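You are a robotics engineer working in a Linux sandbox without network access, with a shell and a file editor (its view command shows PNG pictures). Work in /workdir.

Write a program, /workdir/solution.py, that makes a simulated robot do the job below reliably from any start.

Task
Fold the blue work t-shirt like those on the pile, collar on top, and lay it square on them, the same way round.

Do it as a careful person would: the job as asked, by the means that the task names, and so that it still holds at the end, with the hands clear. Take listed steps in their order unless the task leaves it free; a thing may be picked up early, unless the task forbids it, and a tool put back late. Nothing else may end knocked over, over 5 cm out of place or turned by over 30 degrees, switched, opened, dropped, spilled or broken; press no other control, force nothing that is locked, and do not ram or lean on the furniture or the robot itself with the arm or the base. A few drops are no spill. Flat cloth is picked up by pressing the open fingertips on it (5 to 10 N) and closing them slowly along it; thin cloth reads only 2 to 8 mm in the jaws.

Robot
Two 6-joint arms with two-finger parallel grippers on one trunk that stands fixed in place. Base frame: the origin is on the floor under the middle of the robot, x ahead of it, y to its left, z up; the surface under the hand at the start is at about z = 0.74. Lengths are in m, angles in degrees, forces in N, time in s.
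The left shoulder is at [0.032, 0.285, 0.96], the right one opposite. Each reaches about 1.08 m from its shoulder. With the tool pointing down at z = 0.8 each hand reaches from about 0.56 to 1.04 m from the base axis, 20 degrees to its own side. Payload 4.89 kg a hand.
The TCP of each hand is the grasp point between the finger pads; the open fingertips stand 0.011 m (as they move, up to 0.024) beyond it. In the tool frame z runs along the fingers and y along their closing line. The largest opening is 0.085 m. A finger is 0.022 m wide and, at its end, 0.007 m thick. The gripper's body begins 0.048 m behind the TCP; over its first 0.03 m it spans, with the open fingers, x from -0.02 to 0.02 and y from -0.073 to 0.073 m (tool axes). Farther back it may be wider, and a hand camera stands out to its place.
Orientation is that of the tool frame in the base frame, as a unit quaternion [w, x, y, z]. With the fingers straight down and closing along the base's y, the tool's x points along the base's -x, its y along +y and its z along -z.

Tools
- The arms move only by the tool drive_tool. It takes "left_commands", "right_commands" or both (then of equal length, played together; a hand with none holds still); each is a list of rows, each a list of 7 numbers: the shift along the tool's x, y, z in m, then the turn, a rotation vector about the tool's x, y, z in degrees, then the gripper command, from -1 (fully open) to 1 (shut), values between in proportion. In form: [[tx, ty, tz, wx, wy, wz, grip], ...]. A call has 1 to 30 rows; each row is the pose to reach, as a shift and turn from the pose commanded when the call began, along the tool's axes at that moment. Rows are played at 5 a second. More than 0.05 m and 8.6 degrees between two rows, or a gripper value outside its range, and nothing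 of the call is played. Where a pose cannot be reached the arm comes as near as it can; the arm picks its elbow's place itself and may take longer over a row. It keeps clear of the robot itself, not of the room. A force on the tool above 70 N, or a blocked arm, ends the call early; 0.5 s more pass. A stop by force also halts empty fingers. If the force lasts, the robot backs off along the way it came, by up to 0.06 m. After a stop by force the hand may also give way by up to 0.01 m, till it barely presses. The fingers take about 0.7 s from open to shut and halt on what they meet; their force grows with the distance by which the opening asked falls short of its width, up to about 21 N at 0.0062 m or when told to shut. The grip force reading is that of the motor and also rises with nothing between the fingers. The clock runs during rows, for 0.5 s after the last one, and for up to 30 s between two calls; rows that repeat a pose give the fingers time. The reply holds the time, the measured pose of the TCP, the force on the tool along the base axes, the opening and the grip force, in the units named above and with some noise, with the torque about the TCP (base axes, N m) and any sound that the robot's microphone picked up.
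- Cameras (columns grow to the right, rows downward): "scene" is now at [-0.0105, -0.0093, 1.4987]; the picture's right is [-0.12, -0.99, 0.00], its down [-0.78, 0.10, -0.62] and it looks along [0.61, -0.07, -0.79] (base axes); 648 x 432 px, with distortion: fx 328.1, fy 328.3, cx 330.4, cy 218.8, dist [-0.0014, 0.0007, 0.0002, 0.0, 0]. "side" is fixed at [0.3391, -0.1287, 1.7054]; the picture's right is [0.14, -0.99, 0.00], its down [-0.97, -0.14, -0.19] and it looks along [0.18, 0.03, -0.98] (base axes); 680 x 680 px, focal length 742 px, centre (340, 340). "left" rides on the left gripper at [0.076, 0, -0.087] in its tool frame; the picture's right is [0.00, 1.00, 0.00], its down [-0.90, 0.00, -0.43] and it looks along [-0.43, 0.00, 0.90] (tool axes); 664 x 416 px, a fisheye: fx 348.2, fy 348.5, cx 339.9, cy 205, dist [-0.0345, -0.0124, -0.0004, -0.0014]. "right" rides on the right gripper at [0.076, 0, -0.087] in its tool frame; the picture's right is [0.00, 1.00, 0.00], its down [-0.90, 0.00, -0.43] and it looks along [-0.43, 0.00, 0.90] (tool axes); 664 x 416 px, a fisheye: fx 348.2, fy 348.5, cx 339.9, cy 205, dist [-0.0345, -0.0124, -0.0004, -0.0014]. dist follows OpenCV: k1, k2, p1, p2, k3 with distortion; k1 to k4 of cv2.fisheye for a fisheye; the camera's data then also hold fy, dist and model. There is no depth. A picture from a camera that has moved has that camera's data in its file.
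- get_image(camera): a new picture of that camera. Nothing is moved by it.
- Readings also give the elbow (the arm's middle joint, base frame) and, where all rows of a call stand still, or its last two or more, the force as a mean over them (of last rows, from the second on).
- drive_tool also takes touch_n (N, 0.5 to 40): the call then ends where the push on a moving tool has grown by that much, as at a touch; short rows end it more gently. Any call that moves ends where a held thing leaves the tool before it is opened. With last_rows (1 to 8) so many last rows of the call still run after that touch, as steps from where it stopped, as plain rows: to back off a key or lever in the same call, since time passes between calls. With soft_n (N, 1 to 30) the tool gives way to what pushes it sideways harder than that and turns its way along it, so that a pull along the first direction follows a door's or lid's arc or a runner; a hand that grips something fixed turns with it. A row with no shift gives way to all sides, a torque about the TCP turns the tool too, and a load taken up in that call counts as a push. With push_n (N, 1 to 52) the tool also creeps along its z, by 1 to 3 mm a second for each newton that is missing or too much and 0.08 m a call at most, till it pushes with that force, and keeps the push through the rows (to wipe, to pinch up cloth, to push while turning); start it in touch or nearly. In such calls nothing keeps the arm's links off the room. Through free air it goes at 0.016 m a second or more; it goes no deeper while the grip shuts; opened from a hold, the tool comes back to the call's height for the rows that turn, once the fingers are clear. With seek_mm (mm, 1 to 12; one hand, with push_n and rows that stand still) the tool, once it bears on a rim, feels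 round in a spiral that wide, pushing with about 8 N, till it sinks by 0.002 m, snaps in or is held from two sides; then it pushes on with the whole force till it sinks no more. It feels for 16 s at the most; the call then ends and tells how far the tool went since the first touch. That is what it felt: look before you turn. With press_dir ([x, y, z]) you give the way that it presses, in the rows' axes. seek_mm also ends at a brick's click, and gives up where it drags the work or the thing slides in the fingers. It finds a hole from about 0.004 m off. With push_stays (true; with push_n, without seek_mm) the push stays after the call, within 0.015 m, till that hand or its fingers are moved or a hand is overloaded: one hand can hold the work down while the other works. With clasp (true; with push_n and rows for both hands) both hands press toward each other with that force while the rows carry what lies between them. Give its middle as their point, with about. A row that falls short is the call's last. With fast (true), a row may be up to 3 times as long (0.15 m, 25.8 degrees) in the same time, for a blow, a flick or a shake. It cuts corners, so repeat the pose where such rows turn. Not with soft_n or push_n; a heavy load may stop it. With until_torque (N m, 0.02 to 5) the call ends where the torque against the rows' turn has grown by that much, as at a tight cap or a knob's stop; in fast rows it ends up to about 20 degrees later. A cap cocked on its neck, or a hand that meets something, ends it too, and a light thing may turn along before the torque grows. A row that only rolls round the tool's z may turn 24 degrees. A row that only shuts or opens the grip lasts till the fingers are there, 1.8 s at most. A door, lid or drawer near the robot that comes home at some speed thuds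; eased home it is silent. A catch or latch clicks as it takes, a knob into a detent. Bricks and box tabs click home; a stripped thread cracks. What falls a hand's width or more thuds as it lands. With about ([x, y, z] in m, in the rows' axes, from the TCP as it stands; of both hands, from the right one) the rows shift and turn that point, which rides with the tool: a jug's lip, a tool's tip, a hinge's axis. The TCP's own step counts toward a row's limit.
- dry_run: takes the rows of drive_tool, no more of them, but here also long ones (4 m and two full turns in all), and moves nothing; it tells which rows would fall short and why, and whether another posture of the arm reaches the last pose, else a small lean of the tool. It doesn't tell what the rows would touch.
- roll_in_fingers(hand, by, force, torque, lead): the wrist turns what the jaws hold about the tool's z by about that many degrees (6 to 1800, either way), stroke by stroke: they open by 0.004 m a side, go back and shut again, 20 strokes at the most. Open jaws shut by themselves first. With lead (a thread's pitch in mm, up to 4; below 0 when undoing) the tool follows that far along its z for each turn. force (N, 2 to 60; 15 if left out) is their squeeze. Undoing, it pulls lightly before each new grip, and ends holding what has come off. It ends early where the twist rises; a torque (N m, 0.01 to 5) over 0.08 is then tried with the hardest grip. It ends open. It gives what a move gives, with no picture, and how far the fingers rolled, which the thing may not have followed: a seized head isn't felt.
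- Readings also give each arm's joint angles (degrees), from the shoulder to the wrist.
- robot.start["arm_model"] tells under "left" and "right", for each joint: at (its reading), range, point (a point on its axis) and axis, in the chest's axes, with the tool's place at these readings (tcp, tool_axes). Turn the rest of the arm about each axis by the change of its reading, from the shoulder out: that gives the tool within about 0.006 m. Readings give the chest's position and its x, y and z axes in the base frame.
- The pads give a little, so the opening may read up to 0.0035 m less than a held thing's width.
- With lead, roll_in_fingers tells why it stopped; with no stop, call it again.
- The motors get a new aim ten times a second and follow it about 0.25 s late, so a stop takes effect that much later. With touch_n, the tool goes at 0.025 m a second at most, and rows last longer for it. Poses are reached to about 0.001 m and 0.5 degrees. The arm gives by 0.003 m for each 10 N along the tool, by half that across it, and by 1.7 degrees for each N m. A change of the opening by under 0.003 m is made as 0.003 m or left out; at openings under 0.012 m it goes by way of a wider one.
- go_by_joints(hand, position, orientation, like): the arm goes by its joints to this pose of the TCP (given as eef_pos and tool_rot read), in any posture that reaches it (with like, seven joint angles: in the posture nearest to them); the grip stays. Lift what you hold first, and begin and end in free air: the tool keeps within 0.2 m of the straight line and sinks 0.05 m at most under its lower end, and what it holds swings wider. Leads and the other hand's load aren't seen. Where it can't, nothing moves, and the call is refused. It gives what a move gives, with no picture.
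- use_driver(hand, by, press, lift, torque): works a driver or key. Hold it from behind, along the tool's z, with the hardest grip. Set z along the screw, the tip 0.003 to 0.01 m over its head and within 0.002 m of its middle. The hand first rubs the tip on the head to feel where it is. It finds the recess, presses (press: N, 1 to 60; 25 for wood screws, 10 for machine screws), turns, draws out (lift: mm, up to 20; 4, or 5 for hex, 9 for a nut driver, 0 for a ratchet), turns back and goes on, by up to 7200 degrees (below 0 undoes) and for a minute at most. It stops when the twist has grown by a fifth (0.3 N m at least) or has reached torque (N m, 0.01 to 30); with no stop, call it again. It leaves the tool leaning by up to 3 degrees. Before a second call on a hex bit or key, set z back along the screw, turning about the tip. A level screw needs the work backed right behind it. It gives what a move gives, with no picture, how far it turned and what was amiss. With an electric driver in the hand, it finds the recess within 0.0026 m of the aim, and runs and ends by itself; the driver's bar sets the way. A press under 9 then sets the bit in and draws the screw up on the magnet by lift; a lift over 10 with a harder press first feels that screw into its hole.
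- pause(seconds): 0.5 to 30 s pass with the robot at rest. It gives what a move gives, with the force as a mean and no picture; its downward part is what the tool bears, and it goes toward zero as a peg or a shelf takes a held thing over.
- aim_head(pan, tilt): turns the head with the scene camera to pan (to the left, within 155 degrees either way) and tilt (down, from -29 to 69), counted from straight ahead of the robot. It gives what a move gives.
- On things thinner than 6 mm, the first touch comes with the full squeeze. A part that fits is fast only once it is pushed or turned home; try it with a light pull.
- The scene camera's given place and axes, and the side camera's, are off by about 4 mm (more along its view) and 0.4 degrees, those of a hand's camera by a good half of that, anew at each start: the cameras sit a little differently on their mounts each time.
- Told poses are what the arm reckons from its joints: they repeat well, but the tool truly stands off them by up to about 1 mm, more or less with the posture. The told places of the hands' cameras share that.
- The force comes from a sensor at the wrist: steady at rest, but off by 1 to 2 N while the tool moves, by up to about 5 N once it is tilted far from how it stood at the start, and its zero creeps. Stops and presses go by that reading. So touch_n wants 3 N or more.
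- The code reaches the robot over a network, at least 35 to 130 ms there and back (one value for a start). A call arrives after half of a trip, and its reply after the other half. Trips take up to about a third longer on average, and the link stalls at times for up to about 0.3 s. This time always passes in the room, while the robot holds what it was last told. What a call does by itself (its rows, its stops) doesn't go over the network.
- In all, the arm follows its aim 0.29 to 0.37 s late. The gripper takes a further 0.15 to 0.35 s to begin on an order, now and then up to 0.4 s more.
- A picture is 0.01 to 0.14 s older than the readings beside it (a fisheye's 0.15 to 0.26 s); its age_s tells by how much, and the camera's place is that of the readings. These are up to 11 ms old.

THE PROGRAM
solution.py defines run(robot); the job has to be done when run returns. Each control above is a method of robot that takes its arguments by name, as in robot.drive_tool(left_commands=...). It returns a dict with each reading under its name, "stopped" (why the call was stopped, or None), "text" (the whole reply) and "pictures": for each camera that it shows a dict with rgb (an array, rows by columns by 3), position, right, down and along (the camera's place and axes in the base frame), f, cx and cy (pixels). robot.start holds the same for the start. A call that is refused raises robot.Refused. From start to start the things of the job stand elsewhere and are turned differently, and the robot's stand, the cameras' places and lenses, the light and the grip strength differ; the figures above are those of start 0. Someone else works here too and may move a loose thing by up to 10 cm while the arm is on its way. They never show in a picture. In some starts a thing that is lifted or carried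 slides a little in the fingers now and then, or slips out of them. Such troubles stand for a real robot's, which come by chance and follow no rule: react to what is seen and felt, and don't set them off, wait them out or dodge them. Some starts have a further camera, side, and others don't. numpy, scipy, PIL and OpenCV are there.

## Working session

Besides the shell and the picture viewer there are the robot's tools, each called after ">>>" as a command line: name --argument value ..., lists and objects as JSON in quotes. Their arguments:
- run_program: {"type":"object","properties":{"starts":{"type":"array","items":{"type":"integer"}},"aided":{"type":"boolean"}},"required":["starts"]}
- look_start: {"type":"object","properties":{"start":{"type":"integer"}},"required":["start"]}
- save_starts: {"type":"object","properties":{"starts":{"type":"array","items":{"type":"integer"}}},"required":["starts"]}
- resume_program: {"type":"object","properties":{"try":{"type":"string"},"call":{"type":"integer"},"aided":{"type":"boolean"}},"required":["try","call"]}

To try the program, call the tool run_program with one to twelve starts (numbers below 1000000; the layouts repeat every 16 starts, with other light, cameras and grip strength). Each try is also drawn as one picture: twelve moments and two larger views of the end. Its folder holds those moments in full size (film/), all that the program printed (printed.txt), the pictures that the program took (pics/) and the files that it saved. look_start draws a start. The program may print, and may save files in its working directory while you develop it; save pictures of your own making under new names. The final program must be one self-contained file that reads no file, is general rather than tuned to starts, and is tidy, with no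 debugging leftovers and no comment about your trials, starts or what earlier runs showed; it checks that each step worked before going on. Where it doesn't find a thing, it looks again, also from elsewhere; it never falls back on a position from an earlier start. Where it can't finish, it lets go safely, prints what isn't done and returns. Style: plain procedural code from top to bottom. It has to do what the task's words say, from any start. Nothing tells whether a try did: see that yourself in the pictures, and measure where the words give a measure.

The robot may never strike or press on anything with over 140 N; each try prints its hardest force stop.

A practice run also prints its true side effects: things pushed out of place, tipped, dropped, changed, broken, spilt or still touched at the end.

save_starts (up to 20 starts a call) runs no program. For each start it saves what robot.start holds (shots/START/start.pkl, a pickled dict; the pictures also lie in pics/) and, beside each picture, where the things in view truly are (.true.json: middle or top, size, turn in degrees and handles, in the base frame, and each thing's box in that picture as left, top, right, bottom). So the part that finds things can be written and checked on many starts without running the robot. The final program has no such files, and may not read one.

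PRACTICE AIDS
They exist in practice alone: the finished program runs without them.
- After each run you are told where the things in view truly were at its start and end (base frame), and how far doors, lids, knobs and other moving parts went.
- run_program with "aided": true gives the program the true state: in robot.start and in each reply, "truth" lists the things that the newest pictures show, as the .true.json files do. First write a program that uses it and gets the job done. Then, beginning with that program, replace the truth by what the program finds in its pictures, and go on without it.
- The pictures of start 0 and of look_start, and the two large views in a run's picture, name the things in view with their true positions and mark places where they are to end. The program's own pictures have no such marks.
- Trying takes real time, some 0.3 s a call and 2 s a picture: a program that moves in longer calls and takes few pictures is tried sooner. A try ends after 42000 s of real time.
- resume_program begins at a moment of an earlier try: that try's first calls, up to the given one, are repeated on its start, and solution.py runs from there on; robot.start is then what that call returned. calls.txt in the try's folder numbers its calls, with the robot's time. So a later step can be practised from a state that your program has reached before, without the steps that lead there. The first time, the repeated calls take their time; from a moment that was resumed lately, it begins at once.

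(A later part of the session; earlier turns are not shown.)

```bash
cd /workdir; cat dev/core.py dev/shape.py
```

```text
import time, pickle  #dbg
from itertools import product

import numpy as np
import cv2
from scipy import ndimage
from scipy.spatial.transform import Rotation

HANDS = ("left", "right")
OTHER = {"left": "right", "right": "left"}
OUT = {"left": 1.0, "right": -1.0}
UP = np.array([0.0, 0.0, 1.0])
TABLE = 0.74
UPPER, FORE, OFFSET, WRIST, TOOL = 0.425, 0.392, 0.127, 0.1, 0.242
FOOT = {"left": np.array([0.06, 0.42, 0.96]), "right": np.array([0.06, -0.42, 0.96])}
CELL = 0.003
GRID = np.stack(np.meshgrid(np.arange(0.1, 1.6, CELL), np.arange(-1.4, 1.3, CELL), indexing="ij"), -1)
S = {}


class Trouble(Exception):
    pass


def note(*a):  #dbg
    with open("log.txt", "a") as f:  #dbg
        print(*[np.round(x, 3).tolist() if isinstance(x, (np.ndarray, float)) else x for x in a], file=f)  #dbg


def save(name, im):  #dbg
    S["n"] = S.get("n", 0) + 1  #dbg
    cv2.imwrite(f"d{S['n']:03d}_{name}.png", im)  #dbg


# ---------------------------------------------------------------- geometry

def unit(v):
    v = np.asarray(v, float)
    return v / (np.linalg.norm(v) + 1e-12)


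def heading(deg):
    return np.array([np.cos(np.radians(deg)), np.sin(np.radians(deg))])


def bearing(v):
    return float(np.degrees(np.arctan2(v[1], v[0])))


def wrap(deg, period=360.0):
    return (deg + period / 2) % period - period / 2


def leftward(v):
    return np.array([-v[1], v[0]])


def at(xy, z):
    return np.array([xy[0], xy[1], z])


def turned(axis, deg):
    return Rotation.from_rotvec(unit(axis) * np.radians(deg)).as_matrix()


def down(yaw=0.0, tilt=0.0):
    """Tool pointing down, jaws closing across the heading yaw, fingers tilted toward that heading."""
    return turned(UP, yaw) @ turned([0, -1, 0], tilt) @ np.diag([-1.0, 1.0, -1.0])


def posture(hand, p, R):
    """Joint places of an arm for a tool pose; span is the distance from shoulder to wrist."""
    wrist = np.asarray(p) - TOOL * R[:, 2]
    d = wrist - FOOT[hand]
    pan = np.arctan2(d[1], d[0]) + OUT[hand] * np.arcsin(OFFSET / max(np.hypot(d[0], d[1]), OFFSET))
    ahead = np.array([np.cos(pan), np.sin(pan), 0.0])
    across = np.cross(UP, ahead)
    link = unit(np.cross(R[:, 2], across))
    cuff = wrist - WRIST * link
    r, h = (cuff - FOOT[hand]) @ ahead, cuff[2] - FOOT[hand][2]
    span = np.hypot(r, h)
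    rise = np.arctan2(h, r) + np.arccos(np.clip((UPPER ** 2 + span ** 2 - FORE ** 2) / (2 * UPPER * span), -1, 1))
    roll = np.degrees(np.arctan2(-R[:, 0] @ np.cross(link, R[:, 2]), -R[:, 0] @ link))
    return {"span": span, "roll": roll, "wrist": wrist, "cuff": cuff, "inward": -OUT[hand] * across,
            "elbow": FOOT[hand] + UPPER * (np.cos(rise) * ahead + np.sin(rise) * UP)}


def reaches(hand, p, R, floor=TABLE, most=0.803):
    a = posture(hand, p, R)
    if not (0.175 <= a["span"] <= most and abs(a["roll"]) < 168):
        return False
    bench = S["bench"]
    for end, radius in [(end, r) for *ends, r in limbs(hand, p, R, 0.045)[4:10] for end in ends]:
        if (end[2] - radius < floor + 0.006 or end[0] + radius > bench.get("back", 9) - 0.02
                or end[1] - radius < bench.get("right", -9) or np.hypot(end[0], end[1]) - radius < 0.08):
            return False
    return True


def leaned(hand, p, R, limit=90, floor=TABLE, wish=0):
    """R leaned away from the arm's foot just as far as it takes to reach p; None where p is out of reach."""
    axis = np.cross(at(np.asarray(p) - FOOT[hand], 0), UP)
    for angle in sorted(range(-30, limit + 1, 2), key=lambda a: abs(a - wish)):
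        if reaches(hand, p, turned(axis, angle) @ R, floor):
            return turned(axis, angle) @ R
    return None


def fingertip(width):
    """How far the fingertips stand beyond the TCP at this opening."""
    return np.sqrt(0.0572 ** 2 - (width / 2 - 0.0049) ** 2) - 0.0326


def limbs(hand, p, R, width):
    """The arm as capsules (end, end, radius), the four of the fingers first."""
    a = posture(hand, p, R)
    side, foot, elbow, cuff = a["inward"], FOOT[hand], a["elbow"], a["cuff"]
    half, z = width / 2, R[:, 2]
    parts = []
    for y in (R[:, 1], -R[:, 1]):
        parts += [(p + y * (half + 0.004) + z * (fingertip(width) - 0.006), p + y * (half + 0.008) - z * 0.02, 0.015),
                  (p + y * (half + 0.015) - z * 0.03, p + y * (half / 2 + 0.03) - z * 0.08, 0.024)]
    return parts + [(p - z * 0.07, p - z * 0.1, 0.035), (p - z * 0.095, p - z * 0.095 + R[:, 0] * 0.08, 0.026),
                    (a["wrist"] - z * 0.02, p - z * 0.09, 0.052), (cuff, a["wrist"], 0.06),
                    (cuff - side * OFFSET, cuff + side * 0.02, 0.058), (elbow, cuff - side * OFFSET, 0.058),
                    (elbow + side * 0.16, elbow, 0.075), (foot + side * 0.138, elbow + side * 0.131, 0.066),
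                    (foot, foot + side * 0.17, 0.075), (foot - UP * 0.15, foot, 0.08)]


def beads(parts):
    """Capsules as rows of spheres: x, y, z, radius."""
    return np.array([[*(a + (b - a) * s), r] for a, b, r in parts
                     for s in np.linspace(0, 1, int(np.linalg.norm(b - a) / (0.6 * r)) + 2)])


def gap(a, b):
    return float((np.linalg.norm(a[:, None, :3] - b[None, :, :3], axis=-1) - a[:, None, 3] - b[None, :, 3]).min())


def clearance(poses, width=0.045):  #dbg
    return gap(*(beads(limbs(h, *poses[h][:2], width)) for h in HANDS))  #dbg


def best_pair(options, width, rising=()):
    """Of each hand's options (cost, place, turn) the cheapest two that keep the arms apart, also with some hands raised, or None."""
    arms = {}
    for pair in sorted(product(*(range(len(options[h])) for h in HANDS)), key=lambda ks: sum(options[h][k][0] for h, k in zip(HANDS, ks))):
        for h, k in zip(HANDS, pair):
            if (h, k) not in arms:
                _, p, R = options[h][k]
                arms[h, k] = [beads(limbs(h, p + UP * up * (h in rising), R, width)) for up in (0.0, 0.09)]
        if all(gap(*both) > 0.02 for both in zip(*(arms[key] for key in zip(HANDS, pair)))):
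            return {h: options[h][k][1:] for h, k in zip(HANDS, pair)}
    return None


# ---------------------------------------------------------------- motion

def pose(hand):
    w, x, y, z = S["now"][hand + "_tool_rot"]
    return np.array(S["now"][hand + "_eef_pos"], float), Rotation.from_quat([x, y, z, w]).as_matrix()


def yaw_of(R):
    return bearing(R[:, 1]) - 90


def opening(hand):
    return S["now"][hand + "_grip_width"]


def holds(hand):
    return S["jaw"][hand] == 0 and opening(hand) > 0.0012


def take(reply):
    if "left_eef_pos" in reply:
        S["now"] = reply
    return reply


def play(paths, **options):
    """Play rows of (position, rotation, opening) for one or both hands; returns why it stopped, if it did."""
    count = len(next(iter(paths.values())))
    for first in range(0, count, 30):
        commands = {}
        for hand, path in paths.items():
            p0, R0 = pose(hand)
            commands[hand + "_commands"], last = [], np.zeros(3)
            for p, R, S["jaw"][hand] in path[first:first + 30]:
                spin = Rotation.from_matrix(R0.T @ R).as_rotvec(degrees=True)
                last = spin - 360 * unit(spin) * (np.linalg.norm(spin - last) > 180)
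                commands[hand + "_commands"].append([float(v) for v in (*R0.T @ (p - p0), *last, np.clip(1 - 2 * S["jaw"][hand] / 0.085, -1, 1))])
        t0 = time.time()  #dbg
        r = take(S["robot"].drive_tool(**commands, **options))
        extra = [l for l in r["text"].split("\n") if l and not l.startswith(("left_", "right_", "time_s", "chest", "head", "left joints", "right joints", "truth"))]  #dbg
        if extra: note("   >>", " / ".join(extra)[:300])  #dbg
        note(f"t={r['time_s']:.1f} n={min(30, count - first)} real={time.time() - t0:.0f}", *[f"| {h[0]} {np.round(r[h+'_eef_pos'],3)} F{r[h+'_wrist_force']} w={r[h+'_grip_width']}" for h in HANDS])  #dbg
        if r["stopped"]:
            return r["stopped"]
        if any(np.linalg.norm(pose(h)[0] - paths[h][first:first + 30][-1][0]) > 0.015 for h in paths):
            return "fell short"
    return None


def rows(ways, step):
    """Rows from the present poses through waypoints (position, rotation[, opening]), the hands in step."""
    last = {h: pose(h) for h in ways}
    width = dict(S["jaw"])
    paths = {h: [] for h in ways}
    for k in range(len(next(iter(ways.values())))):
        legs, count = {}, 1
        for h, way in ways.items():
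            (p0, R0), (p, R) = last[h], way[k][:2]
            width[h] = way[k][2] if len(way[k]) > 2 else width[h]
            spin = Rotation.from_matrix(R0.T @ R).as_rotvec()
            rolls = [posture(h, p0 + (p - p0) * s, R0 @ Rotation.from_rotvec(spin * s).as_matrix())["roll"] for s in (0, 0.5, 1)]
            if abs(rolls[1] - (rolls[0] + rolls[2]) / 2) > 130:
                spin -= 2 * np.pi * unit(spin)
            count = max(count, int(np.ceil(max(np.linalg.norm(p - p0) / step, np.degrees(np.linalg.norm(spin)) / max(7.8, 170 * step)))))
            legs[h], last[h] = (p0, R0, p, spin), (p, R)
        for h, (p0, R0, p, spin) in legs.items():
            paths[h] += [(p0 + (p - p0) * s, R0 @ Rotation.from_rotvec(spin * s).as_matrix(), width[h])
                         for s in np.arange(1, count + 1) / count]
    return paths


def move(ways, step=0.045, rest=0, **options):
    """Go through the waypoints in rows of this length and wait there for some rows; returns why it stopped, if it did."""
    paths = {h: path + path[-1:] * rest for h, path in rows(ways, step).items()}
    why = play(paths, **options, **({"fast": True} if step > 0.046 else {}))
    if why in ("fell short",) or (why and "left the tool" in why):
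        why = play(rows({h: way[-1:] for h, way in ways.items()}, min(step, 0.045)), **options)
    return why


def spot(hand, p, yaw=0.0, wish=0):
    """A pose at p with the tool as upright as the arm's reach allows, drawn in where p is too far."""
    p = np.asarray(p, float)
    for _ in range(60):
        R = leaned(hand, p, down(yaw), wish=wish)
        if R is not None:
            return p, R
        p = p + 0.01 * unit(FOOT[hand] + [0.45, 0, 0] - p)
    raise Trouble("a place is out of reach")


def carrying(tips, yaws, floor=TABLE):
    """Poses that bring both shut hands' fingertips to these points, leaned no more than reach and room ask for, or None."""
    options = {}
    for h in HANDS:
        inward = np.cross(tips[OTHER[h]] - tips[h], UP)
        turns = [leaned(h, tips[h] + 0.015 * UP, turned(inward, tilt) @ down(yaws[h]), 80 - tilt, floor) for tilt in (0, 15, 30, 45)]
        options[h] = [(R[2, 2], tips[h] - R[:, 2] * fingertip(0.0), R) for R in turns if R is not None]
    return best_pair(options, 0.01)


def carry(stations, step=0.045, rest=0):
    """Take both hands through a list of poses; returns whether they got there and still hold the cloth."""
    if any(poses is None for poses in stations):
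        raise Trouble("a place is out of reach")
    return not move({h: [poses[h] for poses in stations] for h in HANDS}, step, rest) and all(holds(h) for h in HANDS)


def set_jaws(hands, width):
    return play({h: [(*pose(h), width)] for h in hands})


# ---------------------------------------------------------------- pictures

def project(pic, points):
    d = (points - np.asarray(pic["position"])).astype(np.float32)
    x, y, z = (d @ np.asarray(pic[k], np.float32) for k in ("right", "down", "along"))
    k = pic.get("dist")
    if pic.get("model") == "fisheye":
        r = np.hypot(x, y) + 1e-9
        t = np.arctan2(r, z)
        s = t * np.polyval([k[3], k[2], k[1], k[0], 1], t * t) / r
        u, v, ok = x * s, y * s, t < 0.98
    else:
        u, v = x / np.maximum(z, 0.02), y / np.maximum(z, 0.02)
        r2 = u * u + v * v
        ok = (z > 0.02) & (r2 < 4)
        if k is not None:
            s = np.polyval([k[4], k[1], k[0], 1], r2)
            u, v = u * s + 2 * k[2] * u * v + k[3] * (r2 + 2 * u * u), v * s + k[2] * (r2 + 2 * v * v) + 2 * k[3] * u * v
    u, v = u * pic["f"] + pic["cx"], v * pic.get("fy", pic["f"]) + pic["cy"]
    height, width = pic["rgb"].shape[:2]
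    return u, v, ok & (u >= 1) & (v >= 1) & (u <= width - 2) & (v <= height - 2)


def rays(pic, u, v):
    x, y = (u - pic["cx"]) / pic["f"], (v - pic["cy"]) / pic.get("fy", pic["f"])
    z = np.ones_like(x)
    if pic.get("model") == "fisheye":
        k, t = pic["dist"], np.linspace(0, 1.4, 200)
        r = np.hypot(x, y) + 1e-9
        t = np.interp(r, t * np.polyval([k[3], k[2], k[1], k[0], 1], t * t), t)
        x, y, z = x / r * np.sin(t), y / r * np.sin(t), np.cos(t)
    d = np.stack([x, y, z], -1) @ np.array([pic["right"], pic["down"], pic["along"]])
    return d / np.linalg.norm(d, axis=-1, keepdims=True)


def behind_arms(pic, camera):
    """The pixels that show the robot's own arms."""
    height, width = pic["rgb"].shape[:2]
    d = rays(pic, *np.meshgrid(np.arange(1.5, width, 4), np.arange(1.5, height, 4))).astype(np.float32)
    hit = np.zeros(d.shape[:2], bool)
    for hand in HANDS:
        parts = limbs(hand, *pose(hand), opening(hand))
        for bead in beads(parts[:5] if hand == camera else parts):
            c = (bead[:3] - pic["position"]).astype(np.float32)
            hit |= d @ c > np.sqrt(max(c @ c - bead[3] ** 2, 0))
    return cv2.resize(hit.astype(np.uint8), (width, height), interpolation=cv2.INTER_NEAREST) > 0


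def picture(camera, reply=None):
    """A picture with its blue cloth, the yellow and white of the print on it, and the arms marked."""
    reply = reply or take(S["robot"].get_image(camera=camera))
    for t in reply.get("truth", []):  #dbg
        if t["name"].startswith("blue"): S["truth"] = t; note("   truth", camera, t.get("own_corners"), t.get("neck"), t.get("lies_open"), t.get("top_z"))  #dbg
    S["piletruth"] = [(t["centre"], t["yaw"] + 90) for t in reply.get("truth", []) if t["name"].startswith("folded")]  #dbg
    pic = dict(reply["pictures"][camera])
    tone = np.log(cv2.GaussianBlur(pic["rgb"].astype(np.float32), (0, 0), 0.9) + 4)
    blue, green = tone[..., 2] - tone[..., 1], tone[..., 1] - tone[..., 0]
    cloth = ((blue - 0.6 * green > 0.08) & (blue > 0.11)).astype(np.uint8)
    pic["arms"] = behind_arms(pic, camera).astype(np.uint8)
    pic["cloth"] = ndimage.binary_fill_holes(cv2.morphologyEx(cloth, cv2.MORPH_OPEN, np.ones((3, 3), np.uint8))).astype(np.uint8)
    if camera != "side": S["pk"] = S.get("pk", 0) + 1; pickle.dump({"now": {k: v for k, v in S["now"].items() if k not in ("pictures", "truth", "text")}, "camera": camera, "pile": S["pile"], "bench": S["bench"], "truth": S.get("truth"), "pos": pic["position"]}, open(f"p{S['pk']:03d}_{camera}.pkl", "wb")); note("   pic", S["pk"], camera)  #dbg
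    pic["tone"] = np.stack([tone[..., 1], green, blue], -1)
    return pic


def head_picture(point):
    d = np.asarray(point, float) - S["eye"]
    tilt = np.clip(np.degrees(np.arctan2(-d[2], np.hypot(d[0], d[1]))), -25, 68)
    if np.hypot(bearing(d) - S["gaze"][0], tilt - S["gaze"][1]) > 4:
        S["gaze"] = (bearing(d), float(tilt))
        take(S["robot"].aim_head(pan=S["gaze"][0], tilt=S["gaze"][1]))
    return picture("scene")


def level(xy, z):
    return np.concatenate([xy, np.full(xy.shape[:-1] + (1,), z)], -1)


def lookup(pic, points):
    """For a sheet of points in the room: where the picture shows cloth, where it shows anything, and the tones."""
    u, v, ok = project(pic, points)
    u, v = u.astype(np.float32), v.astype(np.float32)
    seen = ok & (cv2.remap(pic["arms"] * 255, u, v, cv2.INTER_LINEAR) == 0)
    cloth = seen & (cv2.remap(pic["cloth"] * 255, u, v, cv2.INTER_LINEAR) > 127)
    return cloth, seen, cv2.remap(pic["tone"], u, v, cv2.INTER_LINEAR)


def blobs(mask, least):
    """The filled patches of a mask with at least so many cells, largest first."""
    labels, count = ndimage.label(ndimage.binary_fill_holes(mask))
    sizes = np.bincount(labels.ravel(), minlength=count + 1)
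    return [labels == k for k in np.argsort(-sizes) if k and sizes[k] >= least]


def grown(mask, cells):
    return cv2.dilate(mask.astype(np.uint8), cv2.getStructuringElement(cv2.MORPH_ELLIPSE, (2 * cells + 1,) * 2)) > 0


def cell_of(xy):
    return tuple(np.clip(np.round((np.asarray(xy)[:2] - GRID[0, 0]) / CELL).astype(int), 0, np.array(GRID.shape[:2]) - 1))


def begin(robot):
    S.clear()
    S.update(robot=robot, now=robot.start, gaze=(999.0, 999.0), bench={}, pile=None)
    S["jaw"] = {h: opening(h) if opening(h) > 0.015 else 0.0 for h in HANDS}
    S["eye"] = np.array([-0.03, 0.0, 1.48])


def topview(name, pic, marks=(), lines=(), z=TABLE + 0.004, other=None):  #dbg
    im, best = np.zeros(GRID.shape[:2] + (3,), "u1"), np.full(GRID.shape[:2], 99.0)  #dbg
    for q in [pic] + [other] * (other is not None):  #dbg
        u, v, ok = project(q, level(GRID, z))  #dbg
        u[~ok] = -9  #dbg
        cost = np.linalg.norm(level(GRID, z) - q["position"], axis=-1) + 100 * ~ok + 5 * cv2.remap(q["arms"], u.astype("f4"), v.astype("f4"), cv2.INTER_NEAREST)  #dbg
        im[cost < best] = cv2.remap(q["rgb"][..., ::-1].copy(), u.astype("f4"), v.astype("f4"), cv2.INTER_LINEAR)[cost < best]  #dbg
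        best = np.minimum(best, cost)  #dbg
    for m in marks: cv2.circle(im, tuple(int(x) for x in cell_of(m)[::-1]), 3, (0, 0, 255), 1)  #dbg
    for l in lines: cv2.polylines(im, [np.array([cell_of(m)[::-1] for m in l], np.int32)], True, (0, 255, 255), 1)  #dbg
    save(name, im[:400, 130:830][::-1, ::-1])  #dbg


# ---------------------------------------------------------------- the shirt's shape

# Half of the flat shirt's outline from the middle of the neck to the middle of the hem: across, down from the top.
PATTERN = np.array([(0, 0.024), (0.025, 0.022), (0.05, 0.014), (0.075, 0), (0.21, 0.06), (0.345, 0.19), (0.27, 0.29),
                    (0.22, 0.235), (0.22, 0.64), (0, 0.64)])
HALF_BODY, LENGTH = PATTERN[-2]
FOLDED_WIDTH, FOLDED_LENGTH, PILE_TOP = 0.286, 0.372, TABLE + 0.04


def along_line(corners, gap):
    """Evenly spaced points on a chain of straight lines."""
    run = np.concatenate([[0], np.cumsum(np.linalg.norm(np.diff(corners, axis=0), axis=1))])
    s = np.linspace(0, run[-1], int(run[-1] / gap) + 1)
    return np.stack([np.interp(s, run, corners[:, k]) for k in (0, 1)], -1)


def both_halves(points):  #dbg
    return np.concatenate([points[::-1] * [-1, 1], points])  #dbg


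def placed(points, fit):
    """Pattern points on the bench for a fit (x, y of the top's middle, bearing toward the hem)."""
    points, toward = np.asarray(points, float), heading(fit[2])
    return np.asarray(fit[:2]) + points[..., :1] * leftward(toward) + points[..., 1:] * toward


def outline(shirt):
    contour = max(cv2.findContours(shirt.astype(np.uint8), cv2.RETR_EXTERNAL, cv2.CHAIN_APPROX_NONE)[0], key=len)[:, 0]
    points = ndimage.gaussian_filter1d(GRID[contour[:, 1], contour[:, 0]], 1.0, axis=0, mode="wrap")
    return along_line(np.concatenate([points, points[:1]]), 0.004)[:-1]


def bends(edge, reach=5):
    """The angle by which the outline turns at each point, positive at outer corners."""
    before, after = edge - np.roll(edge, reach, 0), np.roll(edge, -reach, 0) - edge
    return np.degrees(np.arctan2(before[:, 0] * after[:, 1] - before[:, 1] * after[:, 0], (before * after).sum(1)))


def match_collar(shirt, seen, guess, across):
    """The fit, near a guess, at which this stretch of the top edge lies on the outline, and how far it is off."""
    edge = (shirt ^ grown(shirt, 1)) & ~grown(~seen, 1)
    depth = (ndimage.distance_transform_edt(~edge) * np.where(shirt, 1, -1) - 0.5) * CELL
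    line = along_line(np.concatenate([PATTERN[5:0:-1] * [-1, 1], PATTERN[:6]]), 0.008)
    line = line[(line[:, 0] > across[0]) & (line[:, 0] < across[1])]
    points, wanted = np.concatenate([line, line + [0, 0.012]]), np.repeat([0, 0.011], len(line))
    best = np.array(guess, float)
    for reach, step, turn in ((0.11, 0.005, 4.0), (0.006, 0.001, 0.5)):
        shifts = np.stack(np.meshgrid(*[np.arange(-reach, reach + 1e-6, step)] * 2), -1).reshape(-1, 2)
        found = []
        for angle in best[2] + turn * np.arange(-8, 9):
            cells = (placed(points, [*best[:2], angle]) + shifts[:, None] - GRID[0, 0]) / CELL
            miss = np.minimum(np.abs(ndimage.map_coordinates(depth, cells.transpose(2, 0, 1), order=1, cval=-1) - wanted), 0.01).mean(1)
            found.append((miss.min(), *(best[:2] + shifts[miss.argmin()]), angle))
        error, *best = min(found)
    return np.array(best), error


def top_edge(across):
    return float(np.interp(abs(across), *PATTERN[:6].T))


def print_on(cloth, seen, tone):
    """The cells of the light print within a patch of cloth."""
    inner = ~grown(~cloth, 3) & seen
    return inner & (tone[..., 0] > np.median(tone[..., 0][cloth]) + 0.55)


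def edge_scan(pic, starts, way, z=TABLE + 0.004, reach=0.2):
    """Where lines from these points along way leave the cloth; lines that the picture does not settle are dropped."""
    steps = np.arange(0, reach + 0.03, 0.001)
    cloth, seen, _ = lookup(pic, level(starts[:, None] + steps[:, None] * way, z))
    bare = ndimage.minimum_filter1d(seen, 11, axis=1, origin=-5) & ndimage.minimum_filter1d(~cloth, 31, axis=1, origin=-15)
    ends = bare.argmax(1)
    good = bare.any(1) & (ends > 3) & cloth[np.arange(len(starts)), ends - 2]
    return (starts + steps[ends, None] * way)[good]


def edge_line(points, way):
    """A straight line through most of these points, running along way: (point, direction)."""
    if len(points) < 4:
        raise Trouble("an edge of the cloth is not in sight")
    s, d = points @ way, points @ leftward(way)
    i, j = np.triu_indices(len(s), len(s) // 3)
    slope = np.median((d[j] - d[i]) / (s[j] - s[i]))
    return way * s.mean() + leftward(way) * np.median(d - slope * (s - s.mean())), unit(way + slope * leftward(way))


def side_line(pic, fit, side, start, end):
    """The shirt's outer edge on one side between two lengths down from its top."""
    toward = heading(fit[2])
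    return edge_line(edge_scan(pic, placed(between([0.08 * side, start], [0.08 * side, end]), fit), side * leftward(toward), reach=0.22), toward)


def hem_line(pic, fit, start, end):
    toward = heading(fit[2])
    return edge_line(edge_scan(pic, placed(between([start, LENGTH - 0.1], [end, LENGTH - 0.1], 20), fit), toward), leftward(toward))


def crossing(first, second):
    return first[0] + first[1] * np.linalg.solve(np.column_stack([first[1], -second[1]]), second[0] - first[0])[0]


def between(a, b, count=12):
    return np.linspace(a, b, count)
```

```bash
cd /workdir; cat dev/survey.py dev/grip.py
```

```text
# ---------------------------------------------------------------- the bench and what is on it

def bench_edges(pic, seed):
    """Note the first straight colour edges in each direction from a point on the bench."""
    cloth, seen, tone = lookup(pic, level(GRID, TABLE))
    tone = cv2.GaussianBlur(tone * np.float32([1, 4, 2]), (0, 0), 1)
    tone[grown(cloth | ~seen, 7)] = np.nan
    i, j = cell_of(seed)
    for name, axis, way in (("front", 0, -1), ("back", 0, 1), ("right", 1, -1), ("left", 1, 1)):
        band = tone[:, max(j - 100, 0):j + 100] if axis == 0 else tone[max(i - 50, 0):i + 130].transpose(1, 0, 2)
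        jumps = np.linalg.norm(band[6:] - band[:-6], axis=-1)
        strong = np.nan_to_num(jumps) > 0.22
        valid = np.isfinite(jumps).sum(1)
        edge = (valid > 30) & (strong.sum(1) > 0.6 * valid)
        order = np.arange((i, j)[axis], len(jumps)) if way > 0 else np.arange((i, j)[axis] - 6, -1, -1)
        blind = np.cumsum(valid[order] <= 30) * CELL
        found = order[edge[order] & (blind < 0.03)]
        if len(found):
            value = GRID[0, 0, axis] + (found[0] + 3 + 2 * way) * CELL
            S["bench"][name] = (min if way > 0 else max)(value, S["bench"].get(name, value))


def box_of(points):
    """Middle, long axis, length and width of the smallest rectangle round some points."""
    middle, size, angle = cv2.minAreaRect(np.asarray(points, np.float32))
    return np.array(middle, float), heading(angle + (90 if size[0] < size[1] else 0)), max(size), min(size)


def pile_fit(patch, views):
    """The pile's middle and the bearing of its collar end, toward which the yellow of the print lies from the white."""
    middle, axis = box_of(GRID[patch])[:2]
    _, seen, tone = max(views, key=lambda v: print_on(patch, *v[1:]).sum() if (v[1] & patch).sum() > 0.7 * patch.sum() else 0)
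    light = print_on(patch, seen, tone)
    if light.sum() < 20:
        raise Trouble("the print on the pile is not in sight")
    blue = tone[..., 2][light]
    lead = -np.mean((blue - blue.mean()) * (GRID[light] @ axis))
    note("lead", lead, light.sum())  #dbg
    return np.array([*middle, bearing(axis * np.sign(lead))])


def park(hand):
    """A pose beside the work from which the arm hides little of the bench."""
    y = 0.62 if hand == "left" else -0.4
    return (*spot(hand, [0.42, y, 1.05]), 0.045)


def survey():
    """Find the bench's edges, the pile and the loose shirt; returns the place of the shirt."""
    pics = [picture(c, S["robot"].start) for c in ("scene", "left", "right") if c in S["robot"].start["pictures"]]
    scenes = pics[:1]
    ways = {"left": [park("left")], "right": [(*spot("right", [0.5, -0.3, 1.2]), 0.045)]}
    for attempt in range(6):
        move(ways)
        scenes += [head_picture([0.7, y, TABLE]) for y in (0.4, -0.35)]
        pics += scenes[-2:] + [picture("right")]
        views = [lookup(pic, level(GRID, TABLE + 0.02)) for pic in pics]
        seen = np.any([v[1] for v in views], 0)
        cloth = seen & np.all([v[0] | ~v[1] for v in views], 0)
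        found = blobs(cloth, 0.004 / CELL ** 2)
        whole = [b for b in found if (grown(b, 3) & ~seen).sum() < 60 and b.sum() * CELL ** 2 > 0.02]
        fill = [b.sum() * CELL ** 2 / np.prod(box_of(GRID[b])[2:]) for b in whole]
        note("survey", [(np.round(GRID[b].mean(0), 3).tolist(), round(b.sum() * CELL ** 2, 3)) for b in found], np.array(fill))  #dbg
        if len(whole) >= 2 and max(fill) > 0.85:
            S["pile"] = pile_fit(whole.pop(int(np.argmax(fill))), views)
            heap = GRID[whole[0]].mean(0)
            for pic in scenes:
                bench_edges(pic, heap)
            note("pile", S["pile"], "bench", {k: round(float(v), 3) for k, v in S["bench"].items()})  #dbg
            if {"front", "back", "left"} <= set(S["bench"]):
                return heap
        unseen = [grown(b, 3) & ~seen for b in found]
        unseen = [GRID[u].mean(0) for u in unseen if u.sum() >= 60]
        goal = unseen[0] if unseen else np.array([0.55, (-0.6, 0.0)[attempt % 2]])
        ways = {"right": [spot("right", at(goal + [0.05, 0], 1.15))], "left": [spot("left", [0.55, (0.3, 0.7)[attempt % 2], 1.1])]}
        if attempt == 2:
            pics = []
    raise Trouble("the shirt, the pile and the bench were not all found")


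# ---------------------------------------------------------------- taking hold of cloth

def left_end(pile):
    return placed([FOLDED_WIDTH / 2, 0], pile)[1] + FOLDED_LENGTH / 2 * abs(heading(pile[2])[1])


def work_y(span):
    """Where along the bench something so wide lies clear of the pile and best in reach of both hands."""
    return float(max(min(0.0, S["bench"]["left"] - 0.1 - span / 2), left_end(S["pile"]) + 0.04 + span / 2))


def on_pile(xy):
    """The places on the bench that the pile covers or hides from the head."""
    d, axis = xy - S["pile"][:2], heading(S["pile"][2])
    return (np.abs(d @ axis - 0.03) < FOLDED_LENGTH / 2 + 0.06) & (np.abs(d @ leftward(axis) + 0.02) < FOLDED_WIDTH / 2 + 0.05)


def on_bench(xy):
    bench = S["bench"]
    return (xy[..., 0] > bench["front"] - 0.1) & (xy[..., 0] < bench["back"] + 0.2) & (xy[..., 1] < bench["left"] + 0.05) & ~on_pile(xy)


def shirt_in(pic):
    """The shirt's patch on the bench (or None), the cells that the picture shows, and their tones."""
    cloth, seen, tone = lookup(pic, level(GRID, TABLE + 0.004))
    free = on_bench(GRID)
    found = blobs(cloth & free, 0.004 / CELL ** 2)
    return (found[0] if found else None), seen & free, tone


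def see_shirt(near):
    """The shirt on the bench as the head sees it."""
    for y in (near[1], near[1] + 0.4, near[1] - 0.4):
        pic = head_picture([near[0], y, TABLE])
        shirt, seen, tone = shirt_in(pic)
        if shirt is not None:
            S["dbgpic"] = pic  #dbg
            S["shirt"] = GRID[shirt].mean(0)
            return shirt, seen, tone
    raise Trouble("the shirt is not in sight")


def farthest(points, way, depth=0.012):
    along = points @ way
    return points[along > along.max() - depth].mean(0)


def touching(xy, R, width, up):
    """The TCP's place when the lowest point of the fingertips is so far above the bench at xy."""
    return at(xy, TABLE + up + 0.011 * abs(R[2, 0])) - R[:, 2] * fingertip(width)


def grasps(hand, xy, yaw, leeway):
    """The ways in which a hand can put both fingertips on the bench at xy, the jaws closing about across yaw."""
    pan, found = bearing(xy - FOOT[hand][:2]), []
    pan += np.clip(wrap(yaw_of(pose(hand)[1]) - pan), -25, 25)
    if xy[0] < S["bench"]["front"] + 0.005:
        return found
    for turn in range(-leeway, leeway + 1, 15):
        for tilt in range(-20, 41, 10):
            R = down(pan + wrap(yaw + turn - pan, 180), tilt)
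            if all(reaches(hand, touching(xy, R, 0.04, up), R) for up in (0, 0.12)):
                found.append((abs(turn) + 1.2 * abs(tilt), touching(xy, R, 0.04, 0.03), R))
    return found


def grasp_turns(targets, leeway, twist=0):
    """Turns of the tools for the targets (point, inward) at which the arms keep apart, or None."""
    poses = best_pair({h: grasps(h, targets[h][0], bearing(targets[h][1]) + twist, leeway) if h in targets else [(0, *pose(h))] for h in HANDS}, 0.045, targets)
    return poses and {h: (targets[h][0], poses[h][1]) for h in targets}


def hover(goals, up=0.12):
    """Bring open hands above their goals (place, turn), first rising clear of the cloth."""
    ways = {}
    for h, (xy, R) in goals.items():
        p0, R0 = pose(h)
        ways[h] = [(at(p0, max(p0[2], TABLE + 0.12)), R0, 0.045), (touching(xy, R, 0.045, up), R, 0.045)]
    return move(ways, step=0.08, rest=1)


def pinch(goals, width):
    """Press the open fingertips on the cloth and close them along the bench."""
    if move({h: [(touching(xy, R, width, up), R, width) for up in (0.04, 0.008, 0.002, -0.001)] for h, (xy, R) in goals.items()}):
        return False
    if play({h: [(touching(xy, R, w, up), R, w) for w, up in ((0.6 * width, -0.001), (0.0, 0.0))] for h, (xy, R) in goals.items()}):
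        set_jaws(goals, 0.0)
    return all(holds(h) for h in goals)


def close_look(hand, point, inward, corner):
    """Where the hand's camera finds an edge or a corner that was seen from afar: (place to pinch, inward) or None."""
    pic = picture(hand)
    if not corner:
        ends = edge_scan(pic, between(*(point + 0.04 * inward + s * leftward(inward) for s in (-0.012, 0.012)), 7), -inward, reach=0.09)
        return (np.median(ends, 0) + 0.014 * inward, inward) if len(ends) > 2 else None
    steps = np.arange(-0.07, 0.07, 0.0015)
    area = point + np.stack(np.meshgrid(steps, steps, indexing="ij"), -1)
    found = blobs(lookup(pic, level(area, TABLE + 0.004))[0] & (np.linalg.norm(area - point, axis=-1) < corner + 0.015), 150)
    if not found:
        return None
    points = area[found[0]]
    end = farthest(points, -inward, 0.004)
    inward = unit(points[np.linalg.norm(points - end, axis=1) < 0.035].mean(0) - end)
    return (end + 0.018 * inward, inward) if np.linalg.norm(end - point) < corner else None


def take_hold(targets, leeway=90, width=0.04, twist=0):
    """Pinch with each hand its target (point on the outline, inward, search radius for a corner or 0 for an edge)."""
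    goals = grasp_turns(targets, leeway, twist)
    if not goals:
        note("no grasp", targets)  #dbg
        return False
    let_go(targets)
    if hover(goals):
        return False
    found = {h: close_look(h, *target) for h, target in targets.items()}
    for h in targets: note("target", h, *targets[h], "->", *(found[h] or ()))  #dbg
    goals = all(found.values()) and grasp_turns(found, leeway, twist)
    return bool(goals) and pinch(goals, width)


def let_go(hands):
    if any(S["jaw"][h] < 0.02 for h in hands):
        set_jaws(hands, 0.045)


def withdraw(hands):
    """Open, rise clear of the cloth and go aside."""
    let_go(hands)
    move({h: [(at(pose(h)[0], max(pose(h)[0][2], TABLE + 0.16)), pose(h)[1]), park(h)] for h in hands}, step=0.08)


def look_along(fit, stations, width, height=0.27, turn=0):
    """The hands' pictures from above the shirt, so far down from its top, looking toward the collar."""
    let_go(stations)
    move({h: [(at(pose(h)[0], max(pose(h)[0][2], TABLE + 0.12)), pose(h)[1]),
              (*spot(h, at(placed(place, fit), TABLE + height), fit[2] + 180 + turn), width)] for h, place in stations.items()}, step=0.08, rest=1)
    return {h: picture(h) for h in stations}
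```

```bash
cd /workdir; cat dev/spread.py
```

```text
# ---------------------------------------------------------------- opening the shirt up

def hanging(hands):
    """How far the shirt hangs below the hands; None where they have lost it."""
    top = np.mean([pose(h)[0] for h in hands], 0)
    pic = head_picture(top - UP * 0.3)
    ys = [pose(h)[0][1] for h in hands]
    y, depth = np.meshgrid(np.arange(min(ys) - 0.13, max(ys) + 0.13, 0.004), np.arange(0.0, top[2] - TABLE + 0.05, 0.004))
    sheet = np.stack([0 * y + top[0], y, top[2] - depth], -1)
    cloth, seen, tone = lookup(pic, sheet)
    sight = sheet - pic["position"]
    behind = pic["position"] + sight * (TABLE - pic["position"][2]) / np.minimum(sight[..., 2:], -0.01)
    found = blobs(cloth & ~on_pile(behind[..., :2]), 300)
    if not found or not all(holds(h) for h in hands):
        return None
    note("hanging", float(depth[found[0]].max()), print_on(found[0], seen, tone).sum(), max(ys) - min(ys))  #dbg
    return float(depth[found[0]].max())


def first_grip():
    """Take a pointed lobe of the heap."""
    shirt, seen, _ = see_shirt(S["shirt"])
    for hand in (S["first"], OTHER[S["first"]]):
        R = leaned(hand, at(S["shirt"] - [0.08, 0], TABLE + 0.3), down(), 20)
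        if R is not None:
            move({hand: [(at(S["shirt"] - [0.08, 0], TABLE + 0.3), R, 0.085)], OTHER[hand]: [park(OTHER[hand])]}, step=0.08, rest=1)
            close = shirt_in(picture(hand))
            if close[0] is not None and (close[0] & shirt).sum() > 0.6 * shirt.sum():
                shirt, seen = close[:2]
            break
    edge = outline(shirt)
    bend, blind = bends(edge), grown(~seen, 4)
    middle = box_of(edge)[0]
    tips = [k for k in np.flatnonzero(bend >= ndimage.maximum_filter1d(bend, 11, mode="wrap")) if not blind[cell_of(edge[k])]]
    tips.sort(key=lambda k: abs(wrap(bearing(edge[k] - middle) + 130)) + max(0, 60 - bend[k]))
    note("tips", [(round(bearing(edge[k] - middle)), round(bend[k])) for k in tips])  #dbg
    for k in tips:
        inward = leftward(unit(edge[(k + 6) % len(edge)] - edge[k - 6]))
        if any(np.linalg.norm(edge[k] - p) < 0.03 for p in S["tried"]):
            continue
        for hand in (S["first"], OTHER[S["first"]]):
            if grasps(hand, edge[k], bearing(inward), 90):
                if np.linalg.norm(pose(OTHER[hand])[0] - park(OTHER[hand])[0]) > 0.05:
                    withdraw([OTHER[hand]])
                S["tried"].append(edge[k])
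                return take_hold({hand: (edge[k], inward, 0.02 if bend[k] > 40 else 0)})
    S["tried"] = []
    return False


def second_grip(hand):
    """Let the shirt hang from one hand, trail its lowest tip on the bench and take that; returns the length between."""
    free, side = OTHER[hand], OUT[hand]
    x, y = max(S["bench"]["front"] + 0.11, 0.55), min(work_y(0.6), 0.22)
    p = pose(hand)[0]
    let_go([free])
    move({hand: [spot(hand, at(p, max(p[2], 1.0))), spot(hand, [x, y + 0.1 * side, 1.3]), spot(hand, [x, y + 0.1 * side, 1.56])],
          free: [spot(free, at(pose(free)[0], 1.05)), park(free), park(free)]}, step=0.08, rest=2)
    depth = hanging([hand])
    if depth is None:
        return None
    move({hand: [spot(hand, [x, y - 0.03 * side, TABLE + depth + 0.04]), spot(hand, [x, y + 0.3 * side, TABLE + max(depth - 0.22, 0.15)])]}, step=0.06)
    for _ in range(2):
        points = GRID[see_shirt([x, y])[0]]
        points = points[np.abs(points[:, 0] - x) < 0.2]
        if len(points) and take_hold({free: (farthest(points, np.array([0, -side])), np.array([0, side]), 0.045)}):
            S["newer"] = free
            return min(depth - 0.08, np.linalg.norm(pose("left")[0] - pose("right")[0]) + 0.15)
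        withdraw([free])
    return None


def lift_and_stretch(span, yaws, height=1.4):
    """Raise both hands before the head and draw them apart till the cloth between them is taut."""
    x, y = max(S["bench"]["front"], 0.5), min(work_y(span), 0.3)
    ends = {h: spot(h, [x, y + OUT[h] * 0.42, height], yaws[h]) for h in HANDS}
    starts = {h: pose(h)[0] for h in HANDS}
    goals = {h: np.array([x, y + OUT[h] * span / 2, height]) for h in HANDS}
    middle = {h: spot(h, at((starts[h] + goals[h]) / 2, max(1.1, max(p[2] for p in starts.values()))),
                      yaws[h] + wrap(yaw_of(pose(h)[1]) - yaws[h]) / 2) for h in HANDS}
    lean = {h: max((ends[h][1], spot(h, goals[h], yaws[h])[1]), key=lambda R: R[2, 2]) for h in HANDS}
    move({h: [middle[h], (goals[h], lean[h])] for h in HANDS}, step=0.07, rest=1)
    if not all(holds(h) for h in HANDS):
        return False
    move({h: [(ends[h][0], lean[h])] for h in HANDS}, step=0.02, touch_n=S["taut"])
    return all(holds(h) for h in HANDS)


def lay_start():
    return max(S["bench"]["front"] - 0.08, 0.27)


def farthest_reach(y, height, yaws):
    """How far ahead both hands can hold the cloth at these places along the bench."""
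    x = S["bench"]["back"] - 0.08
    while x > 0.6 and any(leaned(h, [x, y[h], TABLE + height], down(yaws[h]), 60) is None for h in HANDS):
        x -= 0.01
    return x


def lay_end(depth, yaws):
    """Lower the lower part of the hanging shirt on the bench and trail it some way, so that its end lies open."""
    span = pose("left")[0][1] - pose("right")[0][1] - 0.015
    y = {h: work_y(span + 0.1) + OUT[h] * span / 2 for h in HANDS}
    x0, end = lay_start(), max(S["bench"]["front"] + 0.09, 0.42)
    x1 = min(farthest_reach(y, 0.25, yaws), end + depth - 0.05)
    height = float(np.clip(1.15 * depth - 0.92 * (x1 - end), 0.07, 0.4))
    stations = np.linspace([x0, depth + 0.03], [x1, height], 4)
    move({h: [spot(h, [x, y[h], TABLE + up], yaws[h]) for x, up in stations] for h in HANDS}, step=0.06)
    S["shirt"] = np.array([end + 0.15, work_y(span + 0.1)])


def next_grip(depth):
    """Take the near end of the laid shirt: both corners where it is the hem, else its tip; returns the length held."""
    shirt = see_shirt(S["shirt"])[0]
    points = GRID[shirt]
    tip = farthest(points, heading(180))
    left, right = (farthest(points[points[:, 0] < tip[0] + 0.15], heading(a), 0.006) for a in (135, -135))
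    blunt = (0.28 < left[1] - right[1] < 0.5 and max(left[0], right[0]) < tip[0] + 0.12
             and all(shirt[cell_of(p + [0.04, 0])] for p in between(left, right)[2:-2]))
    corners = {"left": (left, heading(-45), 0.045), "right": (right, heading(45), 0.045)}
    off_middle = tip[1] - (pose("left")[0][1] + pose("right")[0][1]) / 2
    first = OTHER[S["newer"]] if depth < 0.5 or abs(off_middle) < 0.12 else "right" if off_middle > 0 else "left"
    note("near end", tip, left, right, "blunt", blunt, "off", off_middle, first)  #dbg
    topview("blunt" if blunt else "tip", S["dbgpic"], [left, right] if blunt else [tip])  #dbg
    for targets in [corners] * bool(blunt) + [{h: (tip, heading(0), 0.045)} for h in (first, OTHER[first])]:
        if grasp_turns(targets, 90):
            if not take_hold(targets):
                break
            S["newer"] = next(iter(targets))
            line = pose("left")[0] - pose("right")[0]
            return np.hypot(line[1], abs(line[0]) + abs(line[2])) - (0.0 if len(targets) == 2 else 0.07)
    withdraw([h for h in HANDS if not holds(h)] or [first])
    return None


def shoulder_of(fit):
    """The point of the top edge by which a side is held, as a target for the right hand."""
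    return placed([S["hold"], top_edge(S["hold"])], fit), heading(fit[2] + 20), 0


def collar_near(shirt, seen, guess, across):
    """The fit of a collar that lies open near a guess, or None."""
    fit, error = (None, 1) if shirt is None else match_collar(shirt, seen, guess, across)
    note("collar", fit, "error", error * 1000, "guess", guess)  #dbg
    return fit if error < 0.0042 else None


def hem_to_side():
    """With the shirt laid collar first from its hem, move the right hand to the shoulder below the left."""
    shirt, seen, _ = see_shirt(S["shirt"])
    guess = np.array([GRID[shirt][:, 0].min(), (pose("left")[0][1] + pose("right")[0][1]) / 2, 0.0])
    topview("hem_lay", S["dbgpic"])  #dbg
    x = max(pose("left")[0][0] - 0.2, guess[0] + 0.26)
    move({h: [spot(h, [x, pose(h)[0][1] - 0.01 * OUT[h], TABLE + 0.08], yaw_of(pose(h)[1]))] for h in HANDS}, step=0.06)
    let_go(["right"])
    move({"left": [spot("left", pose("left")[0] + [-0.02, 0.1, 0.02], yaw_of(pose("left")[1]))],
          "right": [spot("right", at(placed([0, 0.03], guess), TABLE + 0.22), 0)]}, step=0.06, rest=1)
    pic = picture("right")
    shirt, seen, _ = shirt_in(pic)
    fit = collar_near(shirt, seen, guess, (-0.14, 0.14))
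    topview("collar", pic, lines=[] if fit is None else [placed(both_halves(PATTERN), fit)])  #dbg
    return take_hold({"right": shoulder_of(guess if fit is None else fit)}, 60)


def lay_side(depth, yaws):
    """Lay the shirt that hangs by a side with its collar to the right, the side held folded over on top; returns its fit."""
    span = pose("left")[0][1] - pose("right")[0][1]
    top = max(left_end(S["pile"]) + 0.06, min(-0.28, S["bench"]["left"] - 0.7))
    y = {"right": top + top_edge(S["hold"]), "left": top + top_edge(S["hold"]) + span}
    half = FOLDED_WIDTH / 2
    beyond = {"right": S["hold"] - half, "left": HALF_BODY - 0.012 - half}
    x0 = lay_start()
    fold = min(max(x0 + S["drag"], S["bench"]["front"] + 0.03) + PATTERN[:, 0].max() + half, farthest_reach(y, 0.05, yaws) - 0.03)
    ways = {}
    for h, extra in beyond.items():
        first, last = [x0, y[h], depth + 0.03 + extra - beyond["right"]], [fold + extra - 0.02, y[h] - OUT[h] * 0.005, 0.04]
        path = [*np.linspace(first, last, 4), [fold, y[h] - OUT[h] * 0.012, max(extra, 0.02)], [fold - extra - 0.004, y[h] - OUT[h] * 0.022, 0.012]]
        ways[h] = [spot(h, np.add(p, [0, 0, TABLE + 0.012]), yaws[h]) for p in path]
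        ways[h] = [(p - R[:, 2] * fingertip(0.0) - 0.012 * UP, R) for p, R in ways[h]]
    move({h: way[:4] for h, way in ways.items()}, step=0.06)
    move({h: way[4:] for h, way in ways.items()}, step=0.03)
    S["shirt"] = np.array([fold - half, top + LENGTH / 2])
    return np.array([fold - half, top, 90.0])


def inspect_side(guess):
    """Let go and look at a shirt laid with its collar to the right: its fit, near hem corner, and sleeve tip if it can be folded."""
    pics = look_along(guess, {"right": [0.08, 0.19], "left": [0.08, 0.76]}, 0.085)
    top, seen, tone = shirt_in(pics["right"])
    bottom = shirt_in(pics["left"])[0]
    if top is None or bottom is None:
        return None, None, None
    fit = collar_near(top, seen, guess, (-0.1, 0.17))
    corner = farthest(GRID[bottom], heading(guess[2] + 45), 0.004)
    if fit is None:
        topview("nocollar", pics["right"], other=pics["left"])  #dbg
        return None, corner, None
    face_up = (print_on(top, seen, tone) & (np.linalg.norm(GRID - placed([0, 0.19], fit), axis=-1) < 0.11)).sum() > 30
    fit = np.array([*fit[:2], bearing(corner - fit[:2]) - np.degrees(np.arctan2(HALF_BODY, LENGTH))])
    tip = farthest(GRID[top], heading(fit[2] + 95), 0.004)
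    faults = np.array([np.linalg.norm(corner - fit[:2]) - np.hypot(HALF_BODY, LENGTH), np.linalg.norm(tip - placed(PATTERN[5], fit)) / 1.5, wrap(fit[2] - guess[2]) / 250])
    ready = not face_up and np.abs(faults).max() < 0.045
    ready = ready or (not face_up and S["lays"] >= 6 and np.abs(faults).max() < 0.08)  #dbg
    note("side", fit, "faults", faults, "face", face_up)  #dbg
    topview("flat" if ready else "front" if face_up else "rough", pics["right"], [corner, tip], [placed(both_halves(PATTERN), fit)], other=pics["left"])  #dbg
    return fit, corner, tip if ready else None


def spread_out():
    """Pass the shirt from hold to hold till it lies flat, print down, collar to the right; returns fit, hem corner and sleeve tip."""
    sideways, span = False, None
    while S["lays"] < S["rounds"]:
        S["lays"] += 1
        if span is None or not all(holds(h) for h in HANDS):
            if not any(holds(h) for h in HANDS) and not first_grip():
                withdraw(HANDS)
                continue
            sideways, span = False, second_grip("left" if holds("left") else "right")
        yaws = yaws if sideways else {h: 0.0 for h in HANDS}
        depth = span and lift_and_stretch(span, yaws) and hanging(HANDS)
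        span = None
        if not depth:
            continue
        if not sideways:
            sideways = pose("left")[0][1] - pose("right")[0][1] < 0.5 and depth > 0.55
            lay_end(depth, yaws)
            if not sideways:
                span = next_grip(depth)
            elif hem_to_side():
                span, yaws = LENGTH - 0.08, {"left": -45.0, "right": wrap(yaw_of(pose("right")[1]) + 90)}
            continue
        guess = lay_side(depth, yaws)
        fit, corner, tip = inspect_side(guess)
        if tip is not None:
            return fit, corner, tip
        if corner is None:
            withdraw(HANDS)
            continue
        sideways = fit is not None
        hem = (corner, heading(guess[2] - 135), 0.045)
        if take_hold({"left": hem, "right": shoulder_of(fit)} if sideways else {"right": hem}):
            span = np.linalg.norm(pose("left")[0] - pose("right")[0]) if sideways else None
            yaws = {h: yaw_of(pose(h)[1]) for h in HANDS}
    raise Trouble("the shirt could not be spread out")
```

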